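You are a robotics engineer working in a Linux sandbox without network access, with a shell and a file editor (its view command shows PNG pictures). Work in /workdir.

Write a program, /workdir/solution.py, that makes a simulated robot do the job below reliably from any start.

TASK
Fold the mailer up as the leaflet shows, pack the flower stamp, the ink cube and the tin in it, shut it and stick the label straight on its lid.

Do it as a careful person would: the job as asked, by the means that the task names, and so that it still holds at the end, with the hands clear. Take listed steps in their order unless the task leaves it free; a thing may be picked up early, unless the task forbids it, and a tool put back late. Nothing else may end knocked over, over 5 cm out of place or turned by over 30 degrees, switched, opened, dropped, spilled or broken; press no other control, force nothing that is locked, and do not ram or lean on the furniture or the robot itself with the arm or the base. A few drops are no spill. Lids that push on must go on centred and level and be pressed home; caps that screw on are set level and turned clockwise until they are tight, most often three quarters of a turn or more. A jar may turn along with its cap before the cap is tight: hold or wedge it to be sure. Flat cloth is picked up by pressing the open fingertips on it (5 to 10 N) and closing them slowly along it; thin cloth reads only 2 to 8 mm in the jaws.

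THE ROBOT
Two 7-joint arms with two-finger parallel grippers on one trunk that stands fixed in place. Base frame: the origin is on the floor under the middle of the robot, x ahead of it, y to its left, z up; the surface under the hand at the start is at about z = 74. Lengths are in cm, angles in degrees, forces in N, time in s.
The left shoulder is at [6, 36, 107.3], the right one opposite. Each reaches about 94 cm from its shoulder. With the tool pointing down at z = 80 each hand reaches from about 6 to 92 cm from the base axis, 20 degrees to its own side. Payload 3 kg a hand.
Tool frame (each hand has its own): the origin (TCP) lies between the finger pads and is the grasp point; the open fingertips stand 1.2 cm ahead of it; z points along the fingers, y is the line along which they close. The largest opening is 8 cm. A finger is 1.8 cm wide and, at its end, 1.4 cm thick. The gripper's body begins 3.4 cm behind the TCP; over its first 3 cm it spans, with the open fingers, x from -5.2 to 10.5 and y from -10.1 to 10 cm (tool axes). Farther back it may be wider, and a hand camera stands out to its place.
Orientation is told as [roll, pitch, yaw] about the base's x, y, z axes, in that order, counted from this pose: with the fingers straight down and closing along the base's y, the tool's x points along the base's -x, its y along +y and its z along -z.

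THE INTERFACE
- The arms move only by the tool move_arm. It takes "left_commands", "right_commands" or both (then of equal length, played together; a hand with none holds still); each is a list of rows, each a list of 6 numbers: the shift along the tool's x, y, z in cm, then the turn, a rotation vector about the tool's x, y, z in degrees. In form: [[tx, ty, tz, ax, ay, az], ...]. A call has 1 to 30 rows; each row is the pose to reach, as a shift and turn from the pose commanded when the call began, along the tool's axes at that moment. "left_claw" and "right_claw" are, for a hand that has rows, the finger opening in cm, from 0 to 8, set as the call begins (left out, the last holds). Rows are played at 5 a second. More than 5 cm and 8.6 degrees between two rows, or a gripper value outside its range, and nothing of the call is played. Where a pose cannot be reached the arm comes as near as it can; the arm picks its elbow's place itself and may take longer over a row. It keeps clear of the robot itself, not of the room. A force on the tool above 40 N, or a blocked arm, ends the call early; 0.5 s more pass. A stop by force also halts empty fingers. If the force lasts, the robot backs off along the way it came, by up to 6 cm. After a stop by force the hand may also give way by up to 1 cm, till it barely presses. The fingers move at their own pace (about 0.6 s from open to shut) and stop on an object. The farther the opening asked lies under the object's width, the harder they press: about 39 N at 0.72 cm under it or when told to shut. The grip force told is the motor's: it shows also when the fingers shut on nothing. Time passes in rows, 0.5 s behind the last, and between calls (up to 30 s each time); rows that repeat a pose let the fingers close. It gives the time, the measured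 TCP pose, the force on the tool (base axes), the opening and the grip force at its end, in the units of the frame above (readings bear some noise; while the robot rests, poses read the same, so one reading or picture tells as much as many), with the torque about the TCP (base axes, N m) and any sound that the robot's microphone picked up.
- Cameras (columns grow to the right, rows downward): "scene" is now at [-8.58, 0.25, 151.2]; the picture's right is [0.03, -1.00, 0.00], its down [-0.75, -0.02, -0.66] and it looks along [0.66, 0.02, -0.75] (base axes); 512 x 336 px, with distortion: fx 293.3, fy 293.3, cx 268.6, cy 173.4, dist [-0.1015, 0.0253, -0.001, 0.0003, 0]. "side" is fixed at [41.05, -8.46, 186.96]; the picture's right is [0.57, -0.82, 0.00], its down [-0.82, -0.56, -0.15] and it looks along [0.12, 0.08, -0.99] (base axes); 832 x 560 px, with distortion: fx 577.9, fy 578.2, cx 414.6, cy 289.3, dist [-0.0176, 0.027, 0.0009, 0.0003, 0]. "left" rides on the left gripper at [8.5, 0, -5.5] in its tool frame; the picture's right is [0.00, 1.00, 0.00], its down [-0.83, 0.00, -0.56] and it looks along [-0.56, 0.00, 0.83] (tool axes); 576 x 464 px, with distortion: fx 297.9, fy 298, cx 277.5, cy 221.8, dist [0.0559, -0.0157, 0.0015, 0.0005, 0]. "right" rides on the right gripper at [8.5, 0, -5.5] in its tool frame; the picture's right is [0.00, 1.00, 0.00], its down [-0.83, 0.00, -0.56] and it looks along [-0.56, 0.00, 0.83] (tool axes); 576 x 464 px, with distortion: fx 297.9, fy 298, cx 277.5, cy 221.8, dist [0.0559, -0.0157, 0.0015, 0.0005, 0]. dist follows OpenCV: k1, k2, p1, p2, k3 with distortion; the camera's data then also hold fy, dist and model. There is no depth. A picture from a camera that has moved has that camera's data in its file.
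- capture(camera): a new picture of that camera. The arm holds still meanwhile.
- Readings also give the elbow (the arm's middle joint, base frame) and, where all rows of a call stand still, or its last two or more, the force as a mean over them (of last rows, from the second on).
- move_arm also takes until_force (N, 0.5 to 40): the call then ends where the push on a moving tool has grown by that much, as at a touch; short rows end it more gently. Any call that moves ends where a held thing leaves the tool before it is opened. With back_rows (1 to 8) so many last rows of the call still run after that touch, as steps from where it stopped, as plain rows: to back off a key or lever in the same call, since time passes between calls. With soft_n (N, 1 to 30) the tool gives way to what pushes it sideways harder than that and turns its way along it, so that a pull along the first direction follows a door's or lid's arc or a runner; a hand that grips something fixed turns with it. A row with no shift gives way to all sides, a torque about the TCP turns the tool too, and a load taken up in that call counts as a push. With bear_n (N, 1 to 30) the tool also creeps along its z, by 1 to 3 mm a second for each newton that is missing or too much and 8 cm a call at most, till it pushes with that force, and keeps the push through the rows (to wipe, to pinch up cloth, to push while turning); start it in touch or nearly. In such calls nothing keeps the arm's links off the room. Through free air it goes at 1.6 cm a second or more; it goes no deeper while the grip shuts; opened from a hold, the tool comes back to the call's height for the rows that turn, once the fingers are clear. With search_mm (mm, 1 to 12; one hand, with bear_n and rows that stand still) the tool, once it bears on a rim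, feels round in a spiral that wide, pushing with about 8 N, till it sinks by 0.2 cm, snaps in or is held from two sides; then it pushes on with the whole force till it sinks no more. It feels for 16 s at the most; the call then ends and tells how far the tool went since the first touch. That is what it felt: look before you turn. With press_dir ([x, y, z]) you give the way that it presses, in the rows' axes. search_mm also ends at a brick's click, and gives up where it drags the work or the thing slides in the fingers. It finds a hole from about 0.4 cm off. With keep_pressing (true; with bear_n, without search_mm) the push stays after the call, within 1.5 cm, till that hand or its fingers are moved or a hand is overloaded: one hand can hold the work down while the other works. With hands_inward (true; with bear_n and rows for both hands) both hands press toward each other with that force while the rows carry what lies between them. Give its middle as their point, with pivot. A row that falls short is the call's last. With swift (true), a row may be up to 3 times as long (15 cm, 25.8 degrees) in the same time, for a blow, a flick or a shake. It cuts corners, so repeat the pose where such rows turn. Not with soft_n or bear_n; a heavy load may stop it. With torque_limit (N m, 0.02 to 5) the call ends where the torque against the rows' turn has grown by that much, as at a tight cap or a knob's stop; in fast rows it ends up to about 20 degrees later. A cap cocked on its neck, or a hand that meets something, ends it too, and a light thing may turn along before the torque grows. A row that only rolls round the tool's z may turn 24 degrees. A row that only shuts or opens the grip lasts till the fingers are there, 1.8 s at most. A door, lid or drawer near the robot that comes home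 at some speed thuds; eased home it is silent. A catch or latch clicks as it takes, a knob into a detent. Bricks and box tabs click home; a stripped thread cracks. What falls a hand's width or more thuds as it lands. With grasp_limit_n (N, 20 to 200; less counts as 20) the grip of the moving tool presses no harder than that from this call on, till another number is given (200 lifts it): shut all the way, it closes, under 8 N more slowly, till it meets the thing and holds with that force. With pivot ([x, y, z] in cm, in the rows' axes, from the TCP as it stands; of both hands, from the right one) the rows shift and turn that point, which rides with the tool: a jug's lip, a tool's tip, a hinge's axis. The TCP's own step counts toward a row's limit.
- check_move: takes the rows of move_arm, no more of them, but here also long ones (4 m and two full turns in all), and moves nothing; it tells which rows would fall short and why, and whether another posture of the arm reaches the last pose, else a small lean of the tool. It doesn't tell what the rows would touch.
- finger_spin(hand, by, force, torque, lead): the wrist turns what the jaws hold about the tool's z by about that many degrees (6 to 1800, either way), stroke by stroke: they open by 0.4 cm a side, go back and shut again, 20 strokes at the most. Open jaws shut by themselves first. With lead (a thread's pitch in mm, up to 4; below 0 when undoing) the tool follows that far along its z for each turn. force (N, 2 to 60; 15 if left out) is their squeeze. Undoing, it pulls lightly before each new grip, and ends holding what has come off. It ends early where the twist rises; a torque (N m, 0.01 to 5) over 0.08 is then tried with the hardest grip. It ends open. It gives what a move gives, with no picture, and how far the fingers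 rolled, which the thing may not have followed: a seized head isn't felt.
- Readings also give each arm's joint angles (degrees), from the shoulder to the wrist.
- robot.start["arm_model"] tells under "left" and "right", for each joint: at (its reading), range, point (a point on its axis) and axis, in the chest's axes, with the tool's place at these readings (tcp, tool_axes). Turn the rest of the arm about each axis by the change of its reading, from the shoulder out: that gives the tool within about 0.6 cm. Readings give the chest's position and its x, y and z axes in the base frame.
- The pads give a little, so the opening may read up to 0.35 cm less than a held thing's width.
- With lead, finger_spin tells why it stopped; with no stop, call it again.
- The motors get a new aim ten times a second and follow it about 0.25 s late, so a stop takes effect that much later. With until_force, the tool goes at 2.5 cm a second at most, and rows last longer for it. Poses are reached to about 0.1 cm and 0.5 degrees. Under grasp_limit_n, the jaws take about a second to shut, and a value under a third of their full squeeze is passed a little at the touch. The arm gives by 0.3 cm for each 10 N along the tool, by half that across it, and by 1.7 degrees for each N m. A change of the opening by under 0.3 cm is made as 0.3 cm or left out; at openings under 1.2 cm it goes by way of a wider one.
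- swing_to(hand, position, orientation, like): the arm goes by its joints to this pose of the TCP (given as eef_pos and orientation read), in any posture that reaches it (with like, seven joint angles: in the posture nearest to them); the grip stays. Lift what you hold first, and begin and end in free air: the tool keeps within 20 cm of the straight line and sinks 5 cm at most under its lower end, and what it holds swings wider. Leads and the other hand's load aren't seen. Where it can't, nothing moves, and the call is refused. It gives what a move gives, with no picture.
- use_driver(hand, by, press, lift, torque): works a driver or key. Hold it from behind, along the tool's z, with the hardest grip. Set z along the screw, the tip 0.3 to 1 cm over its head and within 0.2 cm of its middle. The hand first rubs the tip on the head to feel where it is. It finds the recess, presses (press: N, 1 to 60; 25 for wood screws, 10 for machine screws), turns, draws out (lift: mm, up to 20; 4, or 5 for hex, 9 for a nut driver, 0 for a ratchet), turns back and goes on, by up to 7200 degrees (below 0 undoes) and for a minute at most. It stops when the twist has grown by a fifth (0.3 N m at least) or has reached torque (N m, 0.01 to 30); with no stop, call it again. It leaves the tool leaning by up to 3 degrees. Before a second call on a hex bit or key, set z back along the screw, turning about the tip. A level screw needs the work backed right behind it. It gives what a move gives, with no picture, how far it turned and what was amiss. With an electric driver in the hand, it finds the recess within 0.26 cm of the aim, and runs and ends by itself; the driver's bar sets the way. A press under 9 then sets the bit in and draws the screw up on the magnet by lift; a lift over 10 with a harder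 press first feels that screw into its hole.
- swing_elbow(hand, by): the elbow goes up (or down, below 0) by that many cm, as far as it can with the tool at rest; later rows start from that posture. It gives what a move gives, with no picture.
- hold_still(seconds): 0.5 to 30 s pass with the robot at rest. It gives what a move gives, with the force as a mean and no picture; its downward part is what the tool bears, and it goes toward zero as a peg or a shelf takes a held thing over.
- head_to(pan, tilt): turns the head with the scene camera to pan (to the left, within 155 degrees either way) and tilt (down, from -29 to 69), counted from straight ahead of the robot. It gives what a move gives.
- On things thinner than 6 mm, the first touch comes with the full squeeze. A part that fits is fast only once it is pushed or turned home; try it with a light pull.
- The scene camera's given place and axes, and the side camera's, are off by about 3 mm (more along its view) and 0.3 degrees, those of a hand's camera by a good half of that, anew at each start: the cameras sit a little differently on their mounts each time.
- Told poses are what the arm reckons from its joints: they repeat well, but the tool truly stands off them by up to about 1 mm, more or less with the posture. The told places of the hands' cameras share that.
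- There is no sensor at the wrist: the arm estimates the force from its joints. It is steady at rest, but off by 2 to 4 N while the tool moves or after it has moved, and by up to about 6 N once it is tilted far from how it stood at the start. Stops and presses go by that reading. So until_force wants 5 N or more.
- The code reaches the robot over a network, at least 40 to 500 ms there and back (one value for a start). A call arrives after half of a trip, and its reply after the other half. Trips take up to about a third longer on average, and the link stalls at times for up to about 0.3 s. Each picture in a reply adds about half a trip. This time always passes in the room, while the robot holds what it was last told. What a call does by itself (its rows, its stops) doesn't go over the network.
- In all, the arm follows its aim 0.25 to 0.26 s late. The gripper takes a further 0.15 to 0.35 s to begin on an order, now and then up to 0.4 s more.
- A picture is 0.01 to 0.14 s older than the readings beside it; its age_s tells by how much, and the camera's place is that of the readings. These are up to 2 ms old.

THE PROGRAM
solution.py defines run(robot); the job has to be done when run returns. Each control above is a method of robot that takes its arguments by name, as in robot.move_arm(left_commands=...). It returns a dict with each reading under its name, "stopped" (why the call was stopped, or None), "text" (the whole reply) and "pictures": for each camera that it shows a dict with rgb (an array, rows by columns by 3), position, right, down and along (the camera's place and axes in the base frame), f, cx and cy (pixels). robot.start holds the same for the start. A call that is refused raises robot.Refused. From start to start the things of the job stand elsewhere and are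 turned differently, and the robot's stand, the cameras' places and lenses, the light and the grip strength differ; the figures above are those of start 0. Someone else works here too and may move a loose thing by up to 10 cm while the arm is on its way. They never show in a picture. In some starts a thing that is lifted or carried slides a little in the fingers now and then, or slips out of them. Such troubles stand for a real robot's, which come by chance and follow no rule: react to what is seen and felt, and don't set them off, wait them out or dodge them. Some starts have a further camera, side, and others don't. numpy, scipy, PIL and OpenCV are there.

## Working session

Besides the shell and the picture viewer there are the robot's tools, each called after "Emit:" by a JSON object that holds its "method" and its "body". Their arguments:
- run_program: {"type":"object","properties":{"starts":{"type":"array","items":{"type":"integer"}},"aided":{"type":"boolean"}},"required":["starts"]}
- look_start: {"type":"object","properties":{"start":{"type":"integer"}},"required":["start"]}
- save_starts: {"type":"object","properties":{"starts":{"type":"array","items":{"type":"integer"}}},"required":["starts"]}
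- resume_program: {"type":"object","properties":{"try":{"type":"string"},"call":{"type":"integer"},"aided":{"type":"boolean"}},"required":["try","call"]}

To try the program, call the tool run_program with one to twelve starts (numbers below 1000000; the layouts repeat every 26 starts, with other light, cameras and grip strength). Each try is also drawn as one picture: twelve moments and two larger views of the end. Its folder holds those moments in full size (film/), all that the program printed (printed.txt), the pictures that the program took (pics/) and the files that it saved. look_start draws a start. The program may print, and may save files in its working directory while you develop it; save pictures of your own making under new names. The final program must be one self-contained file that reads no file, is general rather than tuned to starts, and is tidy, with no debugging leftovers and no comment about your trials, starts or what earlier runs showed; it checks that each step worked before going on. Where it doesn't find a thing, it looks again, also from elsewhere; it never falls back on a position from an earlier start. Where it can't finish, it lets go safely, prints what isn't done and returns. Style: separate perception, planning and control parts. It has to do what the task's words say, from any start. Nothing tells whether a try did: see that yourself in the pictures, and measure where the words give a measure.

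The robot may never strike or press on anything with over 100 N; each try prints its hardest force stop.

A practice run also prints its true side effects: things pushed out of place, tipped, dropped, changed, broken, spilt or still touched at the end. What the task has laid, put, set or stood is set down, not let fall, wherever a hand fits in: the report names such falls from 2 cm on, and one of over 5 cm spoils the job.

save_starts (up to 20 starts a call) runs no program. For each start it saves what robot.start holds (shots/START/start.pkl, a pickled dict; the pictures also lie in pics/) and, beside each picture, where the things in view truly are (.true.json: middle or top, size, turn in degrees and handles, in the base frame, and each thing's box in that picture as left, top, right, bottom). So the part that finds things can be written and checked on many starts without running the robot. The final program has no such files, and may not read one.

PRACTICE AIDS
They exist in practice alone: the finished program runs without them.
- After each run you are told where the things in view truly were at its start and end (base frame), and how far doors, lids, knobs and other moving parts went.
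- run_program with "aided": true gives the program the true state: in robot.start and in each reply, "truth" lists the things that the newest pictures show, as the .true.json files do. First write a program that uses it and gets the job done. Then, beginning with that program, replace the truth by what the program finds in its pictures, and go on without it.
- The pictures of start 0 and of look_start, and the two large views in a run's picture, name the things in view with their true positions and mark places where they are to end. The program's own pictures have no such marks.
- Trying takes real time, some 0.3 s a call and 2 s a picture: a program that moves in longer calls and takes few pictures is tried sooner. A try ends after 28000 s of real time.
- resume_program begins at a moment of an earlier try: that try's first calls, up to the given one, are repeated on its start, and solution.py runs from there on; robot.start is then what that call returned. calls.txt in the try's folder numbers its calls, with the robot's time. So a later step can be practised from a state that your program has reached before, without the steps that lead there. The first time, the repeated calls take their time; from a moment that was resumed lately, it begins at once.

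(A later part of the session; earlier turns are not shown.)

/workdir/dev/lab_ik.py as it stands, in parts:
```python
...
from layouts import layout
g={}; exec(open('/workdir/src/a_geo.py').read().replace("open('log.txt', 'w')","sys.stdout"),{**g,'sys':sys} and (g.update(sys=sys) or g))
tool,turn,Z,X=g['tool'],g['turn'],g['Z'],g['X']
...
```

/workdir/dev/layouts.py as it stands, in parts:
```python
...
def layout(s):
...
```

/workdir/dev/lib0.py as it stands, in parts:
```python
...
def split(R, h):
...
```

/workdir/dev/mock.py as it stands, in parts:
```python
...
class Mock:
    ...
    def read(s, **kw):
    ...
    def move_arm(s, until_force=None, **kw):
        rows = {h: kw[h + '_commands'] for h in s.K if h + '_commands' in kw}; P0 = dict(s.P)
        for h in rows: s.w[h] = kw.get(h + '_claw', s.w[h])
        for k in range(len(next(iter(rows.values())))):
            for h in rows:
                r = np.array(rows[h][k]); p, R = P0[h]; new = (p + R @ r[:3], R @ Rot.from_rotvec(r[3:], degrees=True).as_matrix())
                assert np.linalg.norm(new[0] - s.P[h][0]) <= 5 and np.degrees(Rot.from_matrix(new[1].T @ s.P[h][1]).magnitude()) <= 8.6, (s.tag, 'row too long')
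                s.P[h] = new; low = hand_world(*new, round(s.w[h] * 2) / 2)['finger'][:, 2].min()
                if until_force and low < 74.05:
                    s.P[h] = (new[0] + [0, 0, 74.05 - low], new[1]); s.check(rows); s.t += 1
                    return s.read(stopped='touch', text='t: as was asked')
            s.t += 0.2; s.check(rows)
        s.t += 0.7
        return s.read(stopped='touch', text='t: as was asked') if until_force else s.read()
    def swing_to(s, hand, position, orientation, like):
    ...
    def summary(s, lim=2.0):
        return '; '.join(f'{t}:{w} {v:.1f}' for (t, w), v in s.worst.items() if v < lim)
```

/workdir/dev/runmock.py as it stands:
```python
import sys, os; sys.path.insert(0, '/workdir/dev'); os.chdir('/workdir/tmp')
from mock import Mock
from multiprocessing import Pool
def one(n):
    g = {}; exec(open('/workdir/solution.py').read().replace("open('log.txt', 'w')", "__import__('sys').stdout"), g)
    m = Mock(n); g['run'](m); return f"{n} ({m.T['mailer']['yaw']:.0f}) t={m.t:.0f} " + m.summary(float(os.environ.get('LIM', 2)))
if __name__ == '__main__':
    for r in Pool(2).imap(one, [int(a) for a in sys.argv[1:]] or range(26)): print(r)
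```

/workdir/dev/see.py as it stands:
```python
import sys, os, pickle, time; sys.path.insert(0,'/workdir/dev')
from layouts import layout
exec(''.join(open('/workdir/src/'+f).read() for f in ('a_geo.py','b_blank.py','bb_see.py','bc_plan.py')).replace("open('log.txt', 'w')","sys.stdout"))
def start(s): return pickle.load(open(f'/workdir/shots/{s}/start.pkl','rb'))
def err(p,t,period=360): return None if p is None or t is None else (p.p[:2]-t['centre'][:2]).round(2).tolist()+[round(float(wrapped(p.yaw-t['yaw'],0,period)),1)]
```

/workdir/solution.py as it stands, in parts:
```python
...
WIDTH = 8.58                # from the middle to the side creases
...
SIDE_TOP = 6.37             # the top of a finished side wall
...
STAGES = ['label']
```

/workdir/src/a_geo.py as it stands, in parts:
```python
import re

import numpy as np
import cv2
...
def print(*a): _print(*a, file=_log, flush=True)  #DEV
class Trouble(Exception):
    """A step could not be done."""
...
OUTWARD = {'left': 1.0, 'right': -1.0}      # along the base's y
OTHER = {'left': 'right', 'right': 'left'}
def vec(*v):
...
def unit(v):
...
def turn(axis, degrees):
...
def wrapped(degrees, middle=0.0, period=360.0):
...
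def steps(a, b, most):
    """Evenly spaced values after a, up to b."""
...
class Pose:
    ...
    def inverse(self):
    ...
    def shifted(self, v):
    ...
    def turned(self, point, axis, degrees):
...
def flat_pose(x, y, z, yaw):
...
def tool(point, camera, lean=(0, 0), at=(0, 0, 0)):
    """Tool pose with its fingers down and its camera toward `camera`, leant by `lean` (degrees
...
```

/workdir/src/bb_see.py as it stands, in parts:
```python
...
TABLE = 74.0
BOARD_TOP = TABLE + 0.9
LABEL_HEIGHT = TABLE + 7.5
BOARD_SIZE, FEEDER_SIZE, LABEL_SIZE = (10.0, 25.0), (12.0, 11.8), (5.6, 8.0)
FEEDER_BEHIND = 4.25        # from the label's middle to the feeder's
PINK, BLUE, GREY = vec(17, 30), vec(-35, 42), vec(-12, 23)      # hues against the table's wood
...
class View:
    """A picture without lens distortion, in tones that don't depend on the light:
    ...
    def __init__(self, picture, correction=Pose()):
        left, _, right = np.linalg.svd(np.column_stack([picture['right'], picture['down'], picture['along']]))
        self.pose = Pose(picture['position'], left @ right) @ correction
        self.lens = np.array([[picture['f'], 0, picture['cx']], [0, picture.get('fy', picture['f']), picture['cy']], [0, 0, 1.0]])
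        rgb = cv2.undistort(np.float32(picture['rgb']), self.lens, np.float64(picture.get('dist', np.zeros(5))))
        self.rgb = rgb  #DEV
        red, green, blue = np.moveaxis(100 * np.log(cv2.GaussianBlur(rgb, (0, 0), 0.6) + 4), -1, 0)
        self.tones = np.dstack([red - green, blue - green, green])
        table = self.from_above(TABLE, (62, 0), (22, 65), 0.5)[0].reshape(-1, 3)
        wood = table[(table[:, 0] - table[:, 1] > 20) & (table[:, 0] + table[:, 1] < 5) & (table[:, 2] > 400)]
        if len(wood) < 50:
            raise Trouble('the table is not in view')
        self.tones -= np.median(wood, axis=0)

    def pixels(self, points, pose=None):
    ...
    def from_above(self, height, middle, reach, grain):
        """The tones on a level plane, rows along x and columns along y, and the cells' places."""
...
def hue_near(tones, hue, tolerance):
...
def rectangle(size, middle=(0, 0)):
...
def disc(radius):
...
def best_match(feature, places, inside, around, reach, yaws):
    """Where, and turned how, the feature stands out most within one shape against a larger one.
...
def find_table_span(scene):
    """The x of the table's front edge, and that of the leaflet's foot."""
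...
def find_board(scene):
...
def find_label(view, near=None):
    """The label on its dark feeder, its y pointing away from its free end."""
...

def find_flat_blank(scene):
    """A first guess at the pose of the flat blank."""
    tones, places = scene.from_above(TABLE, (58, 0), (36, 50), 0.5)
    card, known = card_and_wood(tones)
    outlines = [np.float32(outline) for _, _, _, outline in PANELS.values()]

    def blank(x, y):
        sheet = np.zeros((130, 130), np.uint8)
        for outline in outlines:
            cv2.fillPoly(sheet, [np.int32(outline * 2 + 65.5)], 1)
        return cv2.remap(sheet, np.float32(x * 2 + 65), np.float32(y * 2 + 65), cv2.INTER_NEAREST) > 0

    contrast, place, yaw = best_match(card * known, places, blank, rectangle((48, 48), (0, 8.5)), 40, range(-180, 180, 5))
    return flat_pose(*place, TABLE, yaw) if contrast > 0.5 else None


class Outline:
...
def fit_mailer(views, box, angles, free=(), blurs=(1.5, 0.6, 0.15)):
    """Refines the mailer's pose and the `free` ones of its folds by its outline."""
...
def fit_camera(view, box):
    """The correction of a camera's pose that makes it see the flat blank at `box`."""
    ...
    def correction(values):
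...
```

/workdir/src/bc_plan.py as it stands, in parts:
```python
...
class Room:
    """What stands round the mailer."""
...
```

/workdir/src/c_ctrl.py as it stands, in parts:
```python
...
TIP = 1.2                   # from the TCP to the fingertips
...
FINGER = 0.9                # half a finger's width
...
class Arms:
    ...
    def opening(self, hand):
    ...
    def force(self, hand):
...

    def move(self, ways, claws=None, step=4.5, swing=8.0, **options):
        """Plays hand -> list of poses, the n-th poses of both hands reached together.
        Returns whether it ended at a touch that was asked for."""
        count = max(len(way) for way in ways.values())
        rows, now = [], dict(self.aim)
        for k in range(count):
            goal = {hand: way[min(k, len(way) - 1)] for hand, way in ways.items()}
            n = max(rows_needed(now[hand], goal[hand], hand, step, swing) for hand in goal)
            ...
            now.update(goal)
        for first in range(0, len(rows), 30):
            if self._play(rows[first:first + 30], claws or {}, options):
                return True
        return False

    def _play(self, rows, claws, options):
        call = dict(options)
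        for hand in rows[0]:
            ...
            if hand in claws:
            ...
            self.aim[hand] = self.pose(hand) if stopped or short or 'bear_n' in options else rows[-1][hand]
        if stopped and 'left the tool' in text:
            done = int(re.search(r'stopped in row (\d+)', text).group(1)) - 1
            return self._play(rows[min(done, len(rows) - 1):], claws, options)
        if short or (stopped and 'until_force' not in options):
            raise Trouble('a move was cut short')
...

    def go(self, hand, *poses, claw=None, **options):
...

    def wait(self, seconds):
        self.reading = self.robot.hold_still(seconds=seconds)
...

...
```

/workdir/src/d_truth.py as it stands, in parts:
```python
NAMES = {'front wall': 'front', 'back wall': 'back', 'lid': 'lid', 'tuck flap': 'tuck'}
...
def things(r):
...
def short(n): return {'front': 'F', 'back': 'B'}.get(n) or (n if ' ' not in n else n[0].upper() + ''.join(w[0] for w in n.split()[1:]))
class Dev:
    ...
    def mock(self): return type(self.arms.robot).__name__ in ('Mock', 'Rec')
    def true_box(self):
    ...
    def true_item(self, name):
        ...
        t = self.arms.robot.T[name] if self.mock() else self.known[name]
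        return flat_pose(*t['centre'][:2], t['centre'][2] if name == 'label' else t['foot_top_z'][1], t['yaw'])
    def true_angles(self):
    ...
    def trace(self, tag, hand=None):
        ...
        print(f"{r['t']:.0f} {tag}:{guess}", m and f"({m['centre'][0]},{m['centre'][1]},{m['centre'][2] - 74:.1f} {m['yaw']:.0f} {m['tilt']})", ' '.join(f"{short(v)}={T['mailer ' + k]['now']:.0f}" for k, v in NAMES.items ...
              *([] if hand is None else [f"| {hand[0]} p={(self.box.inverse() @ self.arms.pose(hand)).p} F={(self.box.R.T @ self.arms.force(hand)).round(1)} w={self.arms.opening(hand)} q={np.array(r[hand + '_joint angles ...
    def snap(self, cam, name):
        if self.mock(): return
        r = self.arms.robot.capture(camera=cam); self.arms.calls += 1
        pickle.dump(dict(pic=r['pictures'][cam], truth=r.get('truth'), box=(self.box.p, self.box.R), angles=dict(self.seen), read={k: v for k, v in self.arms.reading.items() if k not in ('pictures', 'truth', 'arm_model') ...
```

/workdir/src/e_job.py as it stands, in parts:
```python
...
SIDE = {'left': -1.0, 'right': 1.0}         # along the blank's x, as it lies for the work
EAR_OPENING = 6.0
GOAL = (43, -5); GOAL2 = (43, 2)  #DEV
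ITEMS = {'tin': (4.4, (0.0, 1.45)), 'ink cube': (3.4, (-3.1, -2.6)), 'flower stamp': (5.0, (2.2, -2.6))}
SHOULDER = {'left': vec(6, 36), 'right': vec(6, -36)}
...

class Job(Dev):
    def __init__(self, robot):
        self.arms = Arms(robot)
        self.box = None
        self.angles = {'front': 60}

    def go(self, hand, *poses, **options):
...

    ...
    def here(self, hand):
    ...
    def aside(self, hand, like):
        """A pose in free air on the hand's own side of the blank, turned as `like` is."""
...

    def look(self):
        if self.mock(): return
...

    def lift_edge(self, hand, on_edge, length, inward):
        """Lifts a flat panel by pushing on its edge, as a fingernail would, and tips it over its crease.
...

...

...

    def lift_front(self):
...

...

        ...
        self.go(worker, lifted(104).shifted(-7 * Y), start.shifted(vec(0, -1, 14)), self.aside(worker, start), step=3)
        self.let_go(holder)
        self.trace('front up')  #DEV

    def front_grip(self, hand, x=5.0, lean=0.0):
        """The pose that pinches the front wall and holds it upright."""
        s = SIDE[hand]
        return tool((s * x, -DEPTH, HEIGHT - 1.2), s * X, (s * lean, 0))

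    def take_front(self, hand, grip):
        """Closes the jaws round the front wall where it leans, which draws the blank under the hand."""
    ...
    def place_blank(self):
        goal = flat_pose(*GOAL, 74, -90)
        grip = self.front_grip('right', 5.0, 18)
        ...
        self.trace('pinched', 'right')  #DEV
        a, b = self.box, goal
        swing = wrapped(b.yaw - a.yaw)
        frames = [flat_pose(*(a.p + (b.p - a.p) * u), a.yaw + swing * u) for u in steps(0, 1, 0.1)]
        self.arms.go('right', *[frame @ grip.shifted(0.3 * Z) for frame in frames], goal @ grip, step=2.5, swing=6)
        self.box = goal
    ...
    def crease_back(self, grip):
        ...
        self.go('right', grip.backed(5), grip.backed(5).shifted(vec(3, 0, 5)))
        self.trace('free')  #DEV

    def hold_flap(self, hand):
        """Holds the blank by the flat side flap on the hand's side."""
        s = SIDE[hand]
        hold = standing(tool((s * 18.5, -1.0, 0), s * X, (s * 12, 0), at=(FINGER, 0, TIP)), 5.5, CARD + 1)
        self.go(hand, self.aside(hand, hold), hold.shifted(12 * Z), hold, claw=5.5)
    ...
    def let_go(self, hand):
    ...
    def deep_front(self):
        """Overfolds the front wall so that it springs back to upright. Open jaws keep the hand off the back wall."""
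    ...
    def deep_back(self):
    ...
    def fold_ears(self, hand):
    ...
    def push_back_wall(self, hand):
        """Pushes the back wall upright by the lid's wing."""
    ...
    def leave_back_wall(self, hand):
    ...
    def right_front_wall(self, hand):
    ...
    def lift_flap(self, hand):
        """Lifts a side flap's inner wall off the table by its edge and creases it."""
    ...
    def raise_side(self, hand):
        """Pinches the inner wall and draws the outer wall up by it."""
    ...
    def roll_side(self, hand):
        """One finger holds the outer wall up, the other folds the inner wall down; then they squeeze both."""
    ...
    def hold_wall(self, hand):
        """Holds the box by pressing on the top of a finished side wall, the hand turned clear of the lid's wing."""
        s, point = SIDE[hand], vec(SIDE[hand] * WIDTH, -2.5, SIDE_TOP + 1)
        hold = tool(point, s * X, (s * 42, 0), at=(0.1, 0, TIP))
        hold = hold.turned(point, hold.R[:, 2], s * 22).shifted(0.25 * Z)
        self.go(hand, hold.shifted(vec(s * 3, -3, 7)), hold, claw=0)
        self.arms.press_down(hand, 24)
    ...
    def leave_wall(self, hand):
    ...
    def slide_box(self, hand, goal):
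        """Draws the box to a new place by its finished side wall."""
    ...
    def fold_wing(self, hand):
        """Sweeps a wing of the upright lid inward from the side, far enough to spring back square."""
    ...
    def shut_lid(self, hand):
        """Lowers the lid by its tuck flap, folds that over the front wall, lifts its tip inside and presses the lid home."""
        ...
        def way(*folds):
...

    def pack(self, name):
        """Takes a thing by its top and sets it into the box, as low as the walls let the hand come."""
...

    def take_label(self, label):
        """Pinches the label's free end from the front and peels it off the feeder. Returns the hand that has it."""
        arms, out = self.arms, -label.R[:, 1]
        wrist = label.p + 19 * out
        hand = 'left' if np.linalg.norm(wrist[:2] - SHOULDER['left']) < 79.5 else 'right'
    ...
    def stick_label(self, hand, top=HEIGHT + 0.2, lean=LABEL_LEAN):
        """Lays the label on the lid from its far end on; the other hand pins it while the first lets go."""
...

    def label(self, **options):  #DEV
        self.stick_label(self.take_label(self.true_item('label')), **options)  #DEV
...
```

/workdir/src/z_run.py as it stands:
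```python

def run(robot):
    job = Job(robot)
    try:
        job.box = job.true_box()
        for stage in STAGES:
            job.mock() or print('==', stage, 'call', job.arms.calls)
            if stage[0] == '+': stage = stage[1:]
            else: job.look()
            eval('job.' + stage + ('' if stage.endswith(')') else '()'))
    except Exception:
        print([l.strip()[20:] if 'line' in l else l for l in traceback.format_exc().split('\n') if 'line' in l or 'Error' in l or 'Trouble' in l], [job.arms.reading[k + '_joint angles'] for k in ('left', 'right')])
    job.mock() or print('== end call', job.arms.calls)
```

View /workdir/tmp/a.png

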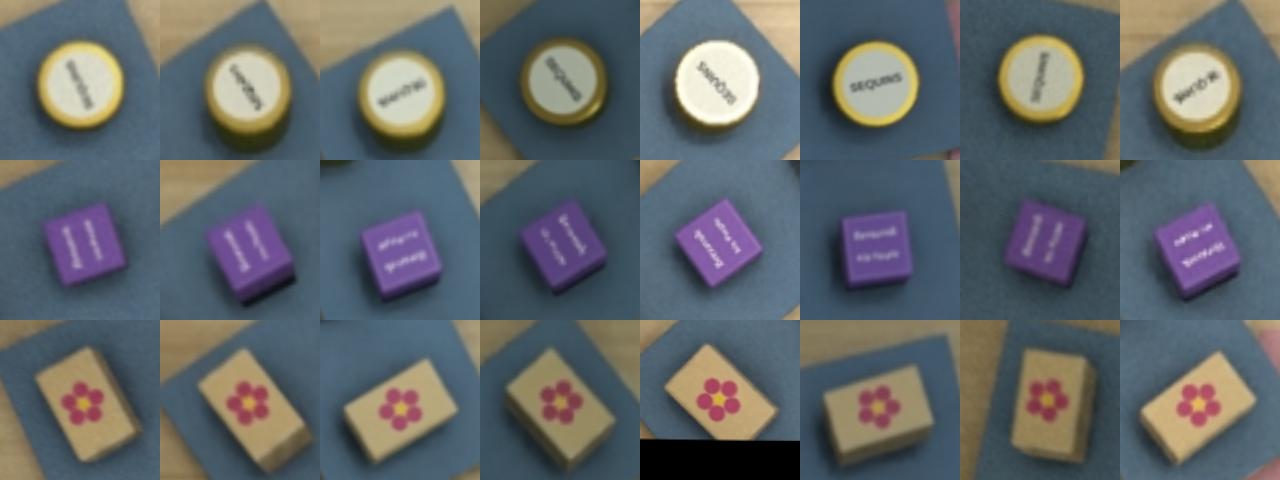

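```bash
cd /workdir && python3 - <<'E'
p='src/bb_see.py'; s=open(p).read()
s=s.replace('''def find_flat_blank(scene):''','''def find_item(view, name, near, reach):
    """The pose of a thing's top, looked for round a point at the height of that top."""
    tones, places = view.from_above(near[2], near[:2], reach, 0.1)
    red, blue, bright = np.moveaxis(tones, -1, 0)
    lit = bright > -130
    if name == 'tin':
        match = best_match(hue_near(tones, GREY, 13) & (bright > -15), places, disc(1.7), disc(2.8), 3, [0])
    elif name == 'ink cube':
        match = best_match((blue > 56) & (red > -10) & lit, places, rectangle((3.4, 3.4)), rectangle((4.4, 4.4)), 3.3, range(0, 90, 2))
    else:
        match = best_match((red > 36) & (blue > 0) & (blue < 60) & lit, places, disc(1.1), disc(1.6), 2, [0])
    contrast, place, yaw = match
    if contrast < 0.4:
        return None
    if name == 'flower stamp':
        yaw = max(range(0, 180, 2), key=lambda yaw: edge_strength(view, flat_pose(*place, near[2], yaw), STAMP_SIZE))
    return flat_pose(*place, near[2], yaw)


def edge_strength(view, pose, size):
    """How sharply the tones change across the outline of a level rectangle."""
    ticks, half = np.linspace(-0.8, 0.8, 12), np.divide(size, 2)
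    rings = [[(sign * (half[0] + out), t * half[1], 0) for sign in (1, -1) for t in ticks]
             + [(t * half[0], sign * (half[1] + out), 0) for sign in (1, -1) for t in ticks] for out in (-0.2, 0.2)]
    inner, outer = cv2.remap(view.tones, np.float32(view.pixels(pose @ rings)), None, cv2.INTER_LINEAR)
    return np.sqrt(np.linalg.norm(inner - outer, axis=1)).mean()


def find_flat_blank(scene):''')
s=s.replace("BOARD_SIZE, FEEDER_SIZE, LABEL_SIZE = (10.0, 25.0), (12.0, 11.8), (5.6, 8.0)","BOARD_SIZE, FEEDER_SIZE, LABEL_SIZE, STAMP_SIZE = (10.0, 25.0), (12.0, 11.8), (5.6, 8.0), (5.0, 3.2)")
open(p,'w').write(s)
E
cat > tmp/t.py <<'E'
import sys; sys.path.insert(0,'/workdir/dev')
from see import *
import json
from multiprocessing import Pool
def one(s):
    S=start(s); T=layout(s); o=f'{s}'
    for cam in ('left','right'):
        seen={t['name'] for t in json.load(open(f'/workdir/shots/{s}/pics/000_{cam}.true.json'))['things']}
        try: v=View(S['pictures'][cam])
        except Trouble: o+=' no table'; continue
        if cam=='left':
          for n,per in (('tin',1),('ink cube',90),('flower stamp',180)):
            f=find_item(v,n,vec(*T['project board']['centre'][:2],76.7),22); e=err(f,T[n],per)
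            o+=f" {n[:3]}{'' if n in seen else '(unseen)'} {e}"
        elif 'label' in seen: o+=f" lab {err(find_label(v,find_label(View(S['pictures']['scene']))),T['label'])}"
    return o
for r in Pool(2).imap(one,range(26)): print(r)
E
OMP_NUM_THREADS=1 python3 tmp/t.py
```

```text
0 tin [-0.4, -0.1, 0.0] ink [-0.3, -0.3, 1.0] flo [-0.2, -0.2, -1.0] lab [-0.1, -0.35, -1.0]
1 tin [-0.5, -0.5, 0.0] ink [-0.6, -0.5, 0.0] flo [-0.2, -0.5, 0.0] lab [-0.1, -0.0, 0.0]
2 tin [-0.7, -0.2, 0.0] ink [-0.7, -0.1, 2.0] flo [-0.5, -0.1, -0.0] lab None
3 tin [-0.5, 0.1, 0.0] ink [-0.3, 0.3, -1.0] flo [-0.1, 0.2, 1.0] lab [-0.15, 0.5, 0.5]
4 tin [-0.3, -0.1, 0.0] ink [-0.2, 0.2, 0.0] flo [0.0, 0.3, 2.0] lab [-0.05, -0.4, -0.5]
5 tin None ink [-0.4, 0.1, -1.0] flo [-0.5, 0.0, -1.0] lab [0.05, -0.0, 0.5]
6 tin [-0.1, -0.2, 0.0] ink [-0.3, -0.2, 2.0] flo [-0.2, -0.1, 0.0] lab [-0.05, -0.4, -0.5]
7 tin [-0.5, 0.0, 0.0] ink [-0.2, 0.0, 0.0] flo [0.0, 0.0, 0.0] lab None
8 tin [-0.1, -0.2, 0.0] ink [0.3, -0.1, 5.0] flo None lab [-0.15, -0.0, 0.0]
9 tin [-0.2, 0.1, 0.0] ink [-0.4, 0.1, 1.0] flo [-0.4, 0.0, 1.0] lab [-0.05, 0.1, 0.0]
10 tin [-0.1, -0.2, 0.0] ink [-0.3, -0.1, -1.0] flo [-0.1, -0.1, -1.0] lab [0.05, 0.2, -0.5]
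11 tin [-0.4, -0.3, 0.0] ink [-0.2, -0.2, -2.0] flo None lab [-0.15, 0.15, -1.0]
12 tin [0.2, 0.0, 0.0] ink [0.1, 0.0, -0.0] flo [0.1, -0.1, 0.0] lab [-0.2, 0.1, -1.0]
13 tin [0.0, -0.2, 0.0] ink [-0.2, -0.1, -1.0] flo None lab [0.25, 0.65, 1.5]
14 tin [-0.3, -0.1, 0.0] ink [-0.2, 0.0, 0.0] flo None lab [-0.1, -0.4, 0.0]
15 tin [-0.3, -0.1, 0.0] ink [-0.4, -0.3, 1.0] flo [-0.3, -0.2, -1.0] lab [-0.1, -0.2, 0.0]
16 tin [0.0, -0.2, 0.0] ink [-0.2, -0.3, 0.0] flo [-0.1, -0.4, 0.0] lab None
17 tin [-0.4, 0.1, 0.0] ink [-0.4, 0.0, 2.0] flo [-0.2, -0.1, 2.0] lab [-0.1, -0.2, 0.0]
18 tin [-0.4, 0.2, 0.0] ink [-0.5, 0.1, 1.0] flo [-0.2, 0.0, 1.0] lab [0.75, 0.45, -0.5]
19 tin None ink [-0.3, 0.0, 1.0] flo [-0.3, -0.1, -1.0] lab None
20 tin [-0.2, -0.1, 0.0] ink [-0.2, -0.1, -1.0] flo [0.0, 0.1, -1.0] lab None
21 tin [-0.1, -0.1, 0.0] ink [-0.2, -0.1, -2.0] flo [0.1, -0.2, 0.0] lab [-0.3, -0.15, 0.5]
22 tin [-0.1, 0.0, 0.0] ink [0.0, 0.1, 0.0] flo None lab [-0.0, -0.15, -0.5]
23 tin [-0.2, -0.1, 0.0] ink [-0.2, 0.0, 1.0] flo [-0.2, -0.1, -1.0] lab [-0.2, -0.55, 0.0]
24 tin None ink None flo None lab [-0.3, -0.1, 0.5]
25 tin [0.1, 0.0, 0.0] ink [-0.1, 0.0, 0.0] flo [0.0, 0.0, 0.0] lab None
```

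```bash
cd /workdir && python3 - <<'E'
p='src/bb_see.py'; s=open(p).read()
s=s.replace("self.from_above(TABLE, (62, 0), (22, 65), 0.5)","self.from_above(TABLE, (58, 0), (30, 70), 0.5)")
open(p,'w').write(s)

p='src/c_ctrl.py'; s=open(p).read()
s=s.replace('''    def wait(self, seconds):''','''    def picture(self, camera):
        reply = self.robot.capture(camera=camera)
        self.calls += 1; self.shot = reply  #DEV
        return reply['pictures'][camera]

    def wait(self, seconds):''')
s=s.replace('''    def move(self, ways, claws=None, step=4.5, swing=8.0, **options):
        """Plays hand -> list of poses, the n-th poses of both hands reached together.
        Returns whether it ended at a touch that was asked for."""''','''    def move(self, ways, claws=None, step=4.5, swing=8.0, loaded=False, **options):
        """Plays hand -> list of poses, the n-th poses of both hands reached together. Returns whether
        it ended at a touch that was asked for or, `loaded`, where the load left the hand."""''')
s=s.replace("claws or {}, options):\n                return True","claws or {}, loaded, options):\n                return True")
s=s.replace("def _play(self, rows, claws, options):","def _play(self, rows, claws, loaded, options):")
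s=s.replace('''        if stopped and 'left the tool' in text:
''','''        if stopped and 'left the tool' in text:
            if loaded:
                return True
''')
s=s.replace("len(rows) - 1):], claws, options)","len(rows) - 1):], claws, loaded, options)")
open(p,'w').write(s)

p='src/e_job.py'; s=open(p).read()
s=s.replace("GOAL = (43, -5); GOAL2 = (43, 2)  #DEV\n","")
s=s.replace('''        self.box = None
        self.angles = {'front': 60}
''','''        self.correction = Pose()                # of the scene camera's pose
        self.room = self.board = self.label = None
        self.box, self.angles = None, {}        # the mailer's pose and folds
''')
a=s.index("    def look(self):"); b=s.index("    def lift_edge(")
s=s[:a]+'''    def view(self, camera):
        picture = self.arms.picture(camera)
        self.keep(camera)  #DEV
        return View(picture, self.correction if camera == 'scene' else Pose())

    def look(self, *free):
        """Reads the mailer's pose, and these folds, anew."""
        if self.mock(): return  #DEV
        self.box, self.angles = fit_mailer([self.view('scene')], self.box, self.angles, free)
        self.compare(free)  #DEV

    def survey(self):
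        """Finds everything on the table, and sets the scene camera right by what the hand cameras see."""
        arms = self.arms
        arms.move({hand: [tool((55, 40 * sign, 110), sign * Y)] for hand, sign in OUTWARD.items()})
        if self.mock(): return self.pretend()  #DEV
        picture = arms.picture('scene')
        self.keep('scene')  #DEV
        scene = View(picture)
        blank = find_flat_blank(scene)
        if blank is None:
            raise Trouble('the blank was not found')
        blank, _ = fit_mailer([scene], blank, {})
        arms.move({hand: [looking(blank @ (0, 4, 0), sign * Y, 28, 38)] for hand, sign in OUTWARD.items()})
        self.box, _ = fit_mailer([self.view(hand) for hand in OUTWARD], blank, {})
        self.compare()  #DEV
        self.correction = fit_camera(self.view('scene'), self.box)
        print('correction', self.correction.p, Rotation.from_matrix(self.correction.R).as_rotvec(degrees=True))  #DEV
        scene = View(picture, self.correction)
        self.board, self.label = find_board(scene), find_label(scene)
        if self.board is None or self.label is None:
            raise Trouble('the board or the label was not found')
        self.room = Room(*find_table_span(scene), self.board, self.label)

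'''+s[b:]
s=s.replace('''class Job(Dev):''','''def looking(target, camera, height, slant):
    """A pose that high over the target from which the hand camera sees it at that slant."""
    return tool(target + ((height + 5.5) * np.tan(np.radians(slant)) - 8.5) * unit(camera) + height * Z, camera)


class Job(Dev):''')
s=s.replace('''        self.let_go(holder)
        self.trace('front up')  #DEV
''','''        self.let_go(holder)
        self.trace('front up')  #DEV
        self.angles['front'] = 57
        self.look('front')
''')
s=s.replace("goal = flat_pose(*GOAL, 74, -90)","goal = self.room.places()[0]")
s=s.replace('''        a, b = self.box, goal
        swing = wrapped(b.yaw - a.yaw)
        frames = [flat_pose(*(a.p + (b.p - a.p) * u), a.yaw + swing * u) for u in steps(0, 1, 0.1)]
''','''        frames = self.room.way(self.box, goal)
''')
s=s.replace('''        self.trace('free')  #DEV

    def hold_flap''','''        self.trace('free')  #DEV
        self.go('right', self.aside('right', grip))
        self.box, self.angles = self.box @ Pose(1.5 * Y), {'front': 42, 'back': 51}
        self.look('front', 'back', 'lid')

    def hold_flap''')
s=s.replace('''        s, point = SIDE[hand], vec(SIDE[hand] * WIDTH, -2.5, SIDE_TOP + 1)
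        hold = tool(point, s * X, (s * 42, 0), at=(0.1, 0, TIP))
        hold = hold.turned(point, hold.R[:, 2], s * 22).shifted(0.25 * Z)
''','''        s = SIDE[hand]
        outward = turn(Z, -s * 15) @ (s * X)
        hold = tool((s * (WIDTH - 0.235), -3.8, SIDE_TOP + 1), outward, 38 * outward[:2], at=(FINGER, 0, TIP))
''')
a=s.index("    def pack(self, name):"); b=s.index("    def take_label(")
s=s[:a]+'''    def top_at(self, place, name):
        """The point over that place where the thing's top is, standing on the board or on the table."""
        on_board = np.all(abs((self.board.inverse() @ vec(*place[:2], 0))[:2]) < np.divide(BOARD_SIZE, 2))
        return vec(*place[:2], (BOARD_TOP if on_board else TABLE) + ITEMS[name].height)

    def see_item(self, name, near, reach):
        if self.mock(): return self.true_item(name)  #DEV
        view = self.view('left')
        item = find_item(view, name, self.top_at(near, name), reach)
        item = item and find_item(view, name, self.top_at(item.p, name), 6)
        self.compare_item(name, item)  #DEV
        return item

    def locate(self, name):
        """Looks for a thing from over the board, then from other places round it."""
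        for shift in ((0, 0), (0, -12), (-10, 6), (8, -6), (0, 12)):
            near = self.board.p + vec(*shift, 0)
            self.arms.go('left', looking(near, vec(-0.6, 0.8, 0), 24, 26))
            item = self.see_item(name, near, 24)
            if item:
                return item
        raise Trouble(f'the {name} was not found')

    def take(self, name):
        """Takes a thing by its top. Returns whether the jaws have it."""
        arms, width = self.arms, ITEMS[name].width
        item, clear = self.locate(name), 12
        for _ in range(4):
            cameras = [turn(Z, item.yaw + 90 + a) @ X for a in range(0, 360, ITEMS[name].period)]
            grip = tool(item.p - 1.2 * Z, max(cameras, key=lambda camera: camera @ vec(-0.8, 0.6, 0)), at=(0, 0, TIP))
            arms.go('left', grip.shifted(clear * Z), grip.shifted(5 * Z), grip.shifted(3 * Z), claw=min(width + 2.6, 8))
            self.trace('hover', 'left')  #DEV
            seen, item = item, self.see_item(name, item.p, 13)
            if item is None or np.linalg.norm(item.p - seen.p) < 0.8:
                break
            clear = 6
            arms.shift('left', 3 * Z)
        if item is not None:
            grip = grip.shifted(item.p - seen.p)
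            if not arms.go('left', grip.shifted(2.2 * Z), grip, step=0.5, until_force=9):
                arms.go('left', *[grip] * 3, claw=0)
                self.trace('gripped', 'left')  #DEV
                if abs(arms.opening('left') - width) < 0.5:
                    return True
                arms.go('left', *[grip] * 3, claw=8)
        arms.shift('left', 10 * Z)
        return False

    def set_in(self, name):
        """Sets the thing in the jaws into the box, as low as the walls let the hand come. Returns whether it got there."""
        arms, place = self.arms, ITEMS[name].place
        low = tool((*place, 1.95), -Y, (0, -9 if place[1] > 0 else 0), at=(0, 0, TIP))
        over = low.shifted(vec(0, -0.8, 6.5))
        taken = self.here('left')
        self.go('left', taken.shifted((over.p[2] - taken.p[2]) * Z), over, low.shifted(2 * Z), step=3, loaded=True)
        self.trace('low+2', 'left')  #DEV
        if abs(arms.opening('left') - ITEMS[name].width) > 0.7:
            arms.shift('left', 10 * Z)
            return False
        self.go('left', low, step=0.5, until_force=6)
        self.trace('lowered', 'left')  #DEV
        self.go('left', *[self.here('left')] * 4, claw=arms.opening('left') + 1.0)
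        self.trace('opened', 'left')  #DEV
        self.go('left', low.shifted(3 * Z), step=1)
        self.trace('up 3', 'left'); self.view('left') if not self.mock() else 0  #DEV
        self.go('left', over.shifted(2 * Z), step=3)
        return True

    def pack(self, name):
        self.trace('to ' + name)  #DEV
        for _ in range(5):
            if self.take(name) and self.set_in(name):
                return
        raise Trouble(f'the {name} could not be packed')

'''+s[b:]
s=s.replace("ITEMS = {'tin': (4.4, (0.0, 1.45)), 'ink cube': (3.4, (-3.1, -2.6)), 'flower stamp': (5.0, (2.2, -2.6))}",
'''Item = namedtuple('Item', 'width height period place')     # period: degrees between two grips that are alike
ITEMS = {'tin': Item(4.4, 1.7, 10, (0.0, 1.45)), 'ink cube': Item(3.4, 1.8, 90, (-3.1, -2.6)),
         'flower stamp': Item(5.0, 1.8, 180, (2.2, -2.6))}''')
s=s.replace('''    def take_label(self, label):
        """Pinches the label's free end from the front and peels it off the feeder. Returns the hand that has it."""
        arms, out = self.arms, -label.R[:, 1]
''','''    def see_label(self):
        """Looks at the label from close by."""
        self.arms.go('right', looking(self.label.p, vec(-0.5, -1, 0), 14, 15))
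        if self.mock(): return self.true_item('label')  #DEV
        label = find_label(self.view('right'), self.label)
        self.compare_item('label', label)  #DEV
        if label is None:
            raise Trouble('the label was not found')
        return label

    def take_label(self, label):
        """Pinches the label's free end from the front and peels it off the feeder. Returns the hand that has it."""
        arms, out = self.arms, -label.R[:, 1]
''')
a=s.index("    def label(self, **options):")
s=s[:a]+'''    def put_label(self, **options):  #DEV
        self.arms.move({hand: [self.box @ self.aside(hand, self.here(hand))] for hand in OUTWARD})  #DEV
        self.stick_label(self.take_label(self.see_label()), **options)  #DEV

    def first_half(self):  #DEV
        self.hold_flap('left'); self.deep_front(); self.deep_back(); self.let_go('left')  #DEV
        self.angles.update(front=85, back=85); self.look('front', 'back', 'lid')  #DEV

    def side(self, hand):  #DEV
        self.lift_flap(hand); self.raise_side(hand); self.roll_side(hand)  #DEV
        self.angles.update({f'{hand} {name}': 90 for name in ('outer', 'top', 'inner')})  #DEV

    def left_half(self):  #DEV
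        self.hold_flap('right'); self.fold_ears('left'); self.push_back_wall('left'); self.leave_back_wall('left'); self.right_front_wall('left')  #DEV
        self.angles.update({'left front ear': 90, 'left back ear': 90}); self.look('front', 'back', 'lid', 'left front ear', 'left back ear'); self.side('left'); self.let_go('right'); self.look('front', 'back', 'lid')  #DEV

    def move_over(self):  #DEV
        self.slide_box('left', self.room.places()[1]); self.look('front', 'back', 'lid'); self.hold_wall('left')  #DEV

    def right_half(self):  #DEV
        self.fold_ears('right'); self.angles.update({'right front ear': 90, 'right back ear': 90}); self.look('front', 'back', 'lid', 'right front ear', 'right back ear')  #DEV
        self.side('right'); self.go('right', self.here('right').shifted(vec(8, -3, 4)), self.aside('right', self.here('right'))); self.leave_wall('left'); self.look('lid')  #DEV

    def pack_all(self):  #DEV
        self.items = list(ITEMS)  #DEV
        for name in ITEMS: self.pack(name)  #DEV
        self.items = 0; self.go('left', self.aside('left', self.here('left'))); self.look('lid')  #DEV

    def wings(self):  #DEV
        self.hold_wall('left'); self.fold_wing('right'); self.leave_wall('left'); self.angles['right wing'] = 85; self.look('lid', 'right wing'); self.hold_wall('right'); self.fold_wing('left')  #DEV
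        self.angles['left wing'] = 85; self.look('lid', 'left wing', 'right wing')  #DEV

    def lid(self):  #DEV
        self.shut_lid('left'); self.leave_wall('right'); self.go('left', self.here('left').shifted(6 * Z), self.aside('left', self.here('left')))  #DEV
        self.angles.update(lid=90, tuck=92); self.look('lid')  #DEV
'''
open(p,'w').write(s)

p='src/a_geo.py'; s=open(p).read()
s=s.replace("import re\n","import re\nfrom collections import namedtuple\n",1)
open(p,'w').write(s)

p='src/d_truth.py'; s=open(p).read()
s=s.replace("    def snap(self, cam, name):",'''    shots = 0
    def keep(self, cam):
        r = self.arms.shot; self.shots += 1
        pickle.dump(dict(pic=r['pictures'][cam], truth=r.get('truth'), box=self.box and (self.box.p, self.box.R), angles=dict(self.angles), true_angles=dict(self.seen), correction=(self.correction.p, self.correction.R)), open(f'v{self.shots:02d}_{cam}.pkl', 'wb'))
    def pretend(self):
        self.box = self.true_box(); self.label = self.true_item('label'); self.board = self.true_item('project board')
        self.room = Room(*find_table_span(View(self.arms.robot.start['pictures']['scene'])), self.board, self.label) if 'scene' in self.arms.robot.start.get('pictures', {}) else None
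    def compare(self, free=()):
        T = things(self.arms.shot)
        if 'mailer' not in T: return print('   look', self.shots, self.box.p[:2], f'{self.box.yaw:.1f}', {short(n): round(self.angles[n]) for n in free})
        m = T['mailer']; true = flat_pose(*m['centre'][:2], 74, m['yaw']); e = true.inverse() @ self.box
        for n, t in T.items():
            if n[7:] in NAMES: self.seen[NAMES[n[7:]]] = t['now']
        print('   look', self.shots, 'err', e.p[:2], f'{e.yaw:.1f}', ' '.join(f"{short(n)}={self.angles[n]:.0f}/{self.seen.get(n, -99):.0f}" for n in free))
        if np.linalg.norm(e.p) > 0.45 or abs(e.yaw) > 2: self.box = true; print('   TRUTH USED')
    def compare_item(self, name, item):
        t = things(self.arms.shot).get(name)
        print('   see', self.shots, name, item and (t and ((item.p[:2] - t['centre'][:2]), round(wrapped(item.yaw - t['yaw'], 0, 90), 1)) or item.p), '' if item else t)
    def snap(self, cam, name):''')
s=s.replace("""        r = self.arms.robot.capture(camera=cam); self.arms.calls += 1
        pickle.dump(dict(pic=r['pictures'][cam], truth=r.get('truth'), box=(self.box.p, self.box.R), angles=dict(self.seen), read={k: v for k, v in self.arms.reading.items() if k not in ('pictures', 'truth', 'arm_model')}), open(name + '.pkl', 'wb'))""","""        self.arms.picture(cam); self.keep(cam); print('   snap', self.shots, name)""")
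s=s.replace("""w={self.arms.opening(hand)} q=""","""w={self.arms.opening(hand)}" + (f" H={self.arms.force(OTHER[hand])[2]:.0f}" if abs(self.arms.force(OTHER[hand])[2]) > 4 else '') + f" q=""")
s=s.replace("t['foot_top_z'][1], t['yaw'])","t.get('foot_top_z', (0, 74.9))[1], t['yaw'])")
open(p,'w').write(s)
p='src/e_job.py'; s=open(p).read()
import re
s=re.sub(r"        self.snap\('scene', (?!'lab)[^\n]*\n","",s)
open(p,'w').write(s)

open('src/z_run.py','w').write('''

def run(robot):
    job = Job(robot)
    try:
        stages = STAGES[None]
        m = robot.T['mailer'] if job.mock() else things(robot.start).get('mailer')
        for n, c in CENTRES.items():
            if m and np.hypot(*np.subtract(m['centre'][:2], c[:2])) < 0.3 and abs(m['yaw'] - c[2]) < 2: stages = STAGES.get(n, stages)
        for stage in stages:
            job.mock() or print('==', stage, 'call', job.arms.calls)
            exec(stage[1:], globals(), dict(job=job)) if stage[0] == '!' else eval('job.' + stage + ('' if stage.endswith(')') else '()'))
    except Exception:
        print([l.strip()[20:] if 'line' in l else l for l in traceback.format_exc().split('\\n') if 'line' in l or 'Error' in l or 'Trouble' in l], [job.arms.reading[k + '_joint angles'] for k in ('left', 'right')])
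    job.mock() or print('== end call', job.arms.calls)
''')
open('build','w').write('''#!/usr/bin/env python3
import sys; sys.path.insert(0, '/workdir/dev')
from layouts import layout
S = {None: []}; keys = [None]
for a in sys.argv[1:]:
    if a[0] == '@': keys = [int(n) for n in a[1:].split(',')]
    else:
        for k in keys: S.setdefault(k, []).extend('survey lift_front place_blank first_half left_half move_over right_half pack_all wings lid put_label'.split() if a == 'all' else [a])
C = {n: [*layout(n)['mailer']['centre'][:2], layout(n)['mailer']['yaw']] for n in S if n is not None}
open('/workdir/solution.py', 'w').write(''.join(open(f'/workdir/src/{f}.py').read() for f in 'a_geo b_blank bb_see bc_plan c_ctrl d_truth e_job z_run'.split()) + f'STAGES = {S}\\nCENTRES = {C}\\n')
''')
E
./build all; OMP_NUM_THREADS=1 LIM=0.75 timeout 560 python3 dev/runmock.py 25 13 22 16 | sed 's/; [^;]*\.tip [-0-9.]*//g'
```

```text
['e 1385, in run', 'e 1, in <module>', 'e 1364, in pack_all', 'e 1254, in pack', 'Trouble: the tin could not be packed'] [[7.813299954855256, -1.1604121348138012, 2.406862016424113, 157.23768421765402, 0.11229790628258837, 23.916385086355206, -21.878793840226873], [9.774215625977993, -10.352028962274218, 2.3649044434457744, 148.62314497389139, 0.6322824916845635, 41.724341761215285, 11.624075139223256]]
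['e 1385, in run', 'e 1, in <module>', 'e 1364, in pack_all', 'e 1254, in pack', 'Trouble: the tin could not be packed'] [[-4.207414964933318, 10.129752150375378, -1.444625275470409, 141.0164751349456, 0.5316359333288411, 28.85454085052315, -39.09563165853192], [22.09802200893907, 0.664719869756579, 6.0083972257997385, 135.71535381121518, -0.10299468797680053, 43.6275755147616, 28.187093692735605]]
['e 1385, in run', 'e 1, in <module>', 'e 1364, in pack_all', 'e 1254, in pack', 'Trouble: the tin could not be packed'] [[1.8694502675755893, -6.039820885168417, 0.5623053841868817, 163.48256545482982, 0.14713539768707282, 22.555299618804774, -29.710195135402973], [22.92652605828367, -2.0667356779827766, 6.308067262641499, 139.07303461836315, 0.32963865225059485, 42.972937967793825, 28.984170169862974]]
['e 1385, in run', 'e 1, in <module>', 'e 1364, in pack_all', 'e 1254, in pack', 'Trouble: the tin could not be packed'] [[11.583124614043795, 25.41198627083429, 2.2827762737300525, 115.91522267726543, -1.5635658753543034, 38.70007806104358, -19.125234173543543], [8.17853922695523, -5.85936921658108, 1.9221052011144883, 143.5995482718006, 0.29395638101071725, 42.25585180786981, 9.871166627411442]]
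25 (-84) t=490 hover:l.board -1.3
13 (-105) t=496 to front:l.j4 0.0; 72:arms -0.1; front over:l.j4 0.1; hover:l.board -1.3
22 (-118) t=495 hover:l.board -1.1
16 (-102) t=497 to front:l.j4 0.0; free:l.board 0.4; away:r.feeder -0.9; released:r.feeder -0.2; hover:l.board -1.3
```

```bash
cd /workdir && python3 - <<'E'
p='dev/mock.py'; s=open(p).read()
s=s.replace("        for h in rows: s.w[h] = kw.get(h + '_claw', s.w[h])\n","""        for h in rows: s.w[h] = kw.get(h + '_claw', s.w[h])
        for n in ('tin', 'ink cube', 'flower stamp'):
            if kw.get('left_claw') == 0 and np.linalg.norm(s.P['left'][0] - s.T[n]['centre']) < 1.5: s.w['left'] = s.T[n]['size'][0]
""")
s=s.replace("text='t: as was asked') if until_force else s.read()","text='t: as was asked') if until_force and until_force < 9 else s.read()")
s=s.replace("if v < lim)","if v < lim and 'tip' not in w and not ('board' in w and t in ('hover', 'gripped')) and not ('feeder' in w and t in ('swung', 'at label', 'pinched') and v > 0.5))")
open(p,'w').write(s)
E
(OMP_NUM_THREADS=1 LIM=0.75 timeout 570 python3 dev/runmock.py 25 23 19 24 7 9 3 12 )
```

```text
   swung 626.8 None [16.28879139124284, -13.34443006937179, -20.13194319531327, 153.60430222098512, 135.32421672454288, 15.281740712155187, -60.82990479452897]
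   swung 628.7 None [64.29023741581221, 21.505601312159527, -5.228860839060331, 113.75991587593668, -85.55802681557927, 31.493660199637112, 26.55266477613823]
   swung 642.0 None [43.20784544162811, 5.803897126656492, 2.063566856914447, 136.90025159691342, -97.04652725675876, 34.48952674286091, -139.79376892694648]
   swung 643.9 None [45.022721134161344, -9.338644871843698, -14.496587705939685, 154.1800924566506, -116.56365802486745, 28.52579664860011, 47.82592403093628]
   swung 623.8 None [15.702021020471223, -34.75670786273561, -18.29393025068795, 170.39623089994666, 140.35756061882702, 8.72894122155733, -68.3970350774137]
   swung 639.0 None [47.008135509174444, 9.449891280687208, 3.4035116882885608, 132.17247647408283, -91.42098708789287, 37.817059666851335, -142.02370528384665]
   swung 629.3 None [58.209229597310795, 53.64417564475113, -0.5618499081894857, 65.78863450122707, -61.618750571310756, 24.399136485021764, -12.279574990919174]
   swung 644.5 None [61.754573789015055, 7.82842363361254, -9.620832254424236, 134.44554609497033, -89.53524662147923, 37.481895005738, 38.88507391365615]
   swung 631.2 None [68.3372865745573, 31.299337212363287, -4.448801814204929, 99.2663303677794, -75.83514906872739, 34.99508732450724, 18.61750957047]
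   swung 627.9 None [69.12394054160082, 41.94974444900765, -4.209071639995377, 81.1750791008764, -60.0713626098125, 55.97633084275124, 17.83574136689082]
   swung 646.4 None [48.0530066119922, -2.221219830569588, -13.75992651882729, 146.40746345740098, -110.79665734987712, 28.764264271901304, 45.77549339736211]
   swung 643.1 None [50.31288316823696, -4.936282394473567, -12.937832787277816, 149.68201320522866, -108.35340839195726, 31.125907409923723, 45.50394697149728]
   swung 624.4 None [10.497818773850497, -3.626950547125571, -22.325920781449536, 143.21072032193365, 142.46609547397077, 13.884718968160836, -61.70186358198812]
   swung 628.5 None [14.966319129195778, -17.48969265825586, -20.0663778015402, 159.4905677403391, 106.79466754410335, 23.961251896362977, -46.41698586180899]
   swung 639.6 None [40.13752621439475, 2.0209482119866715, 1.000712801303396, 141.58852835336606, -102.26028504359508, 32.06163947696763, -137.3868571506605]
   swung 643.7 None [48.29594987659061, 10.619687942789698, 3.8679918520402636, 130.59239681926957, -89.6555663253581, 39.009224502909916, -142.66750167422603]
25 (-84) t=674 
23 (-90) t=676 free:l.board -0.3; away:l.board 0.3; at back ear:l.board 0.3; deep back ear:l.board 0.5; front righted:l.board -2.7; edge beyond 1.00 floor 0.05:l.board -2.4; raised 45:l.board 0.1
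19 (-81) t=671 free:l.board -0.3; away:l.board 0.3; at back ear:l.board 0.3; deep back ear:l.board 0.6; front righted:l.board -2.7; edge beyond 1.00 floor 0.05:l.board -2.5; raised 45:l.board 0.2; to tin:l.reach -5.7; to tin:l.j4 0.0; hover:l.reach -2.2; hover:l.j4 0.0; gripped:l.reach -5.3; gripped:l.j4 0.0
24 (-32) t=677 to front:r.feeder 0.3; front over:r.feeder 0.6; free:l.board -0.3; away:l.board 0.4; at back ear:l.board 0.3; 60 back ear:arms 0.1; deep back ear:l.board 0.7; front righted:l.board -2.7; edge beyond 1.00 floor 0.05:l.board -1.7
7 (-105) t=678 
9 (-64) t=675 free:l.board 0.1; front righted:l.board 0.3; to tin:l.j4 0.1; gripped:l.j4 0.3
3 (-177) t=672 placed:l.board 0.5; away:l.board 0.7; at back ear:l.board 0.7
12 (138) t=676 edge beyond 1.00 floor 0.05:arms 0.5; 36:arms -0.6; 72:arms -2.9; front over:arms -1.6
```

```bash
cd /workdir && ./build all @6,18 survey "put_label(top=0.15, lean=20)" && tail -2 solution.py | cut -c1-400
```

```text
STAGES = {None: ['survey', 'lift_front', 'place_blank', 'first_half', 'left_half', 'move_over', 'right_half', 'pack_all', 'wings', 'lid', 'put_label'], 6: ['survey', 'put_label(top=0.15, lean=20)'], 18: ['survey', 'put_label(top=0.15, lean=20)']}
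CENTRES = {6: [49.6, 0.3, -91.0], 18: [47.8, 5.1, -96.0]}
```

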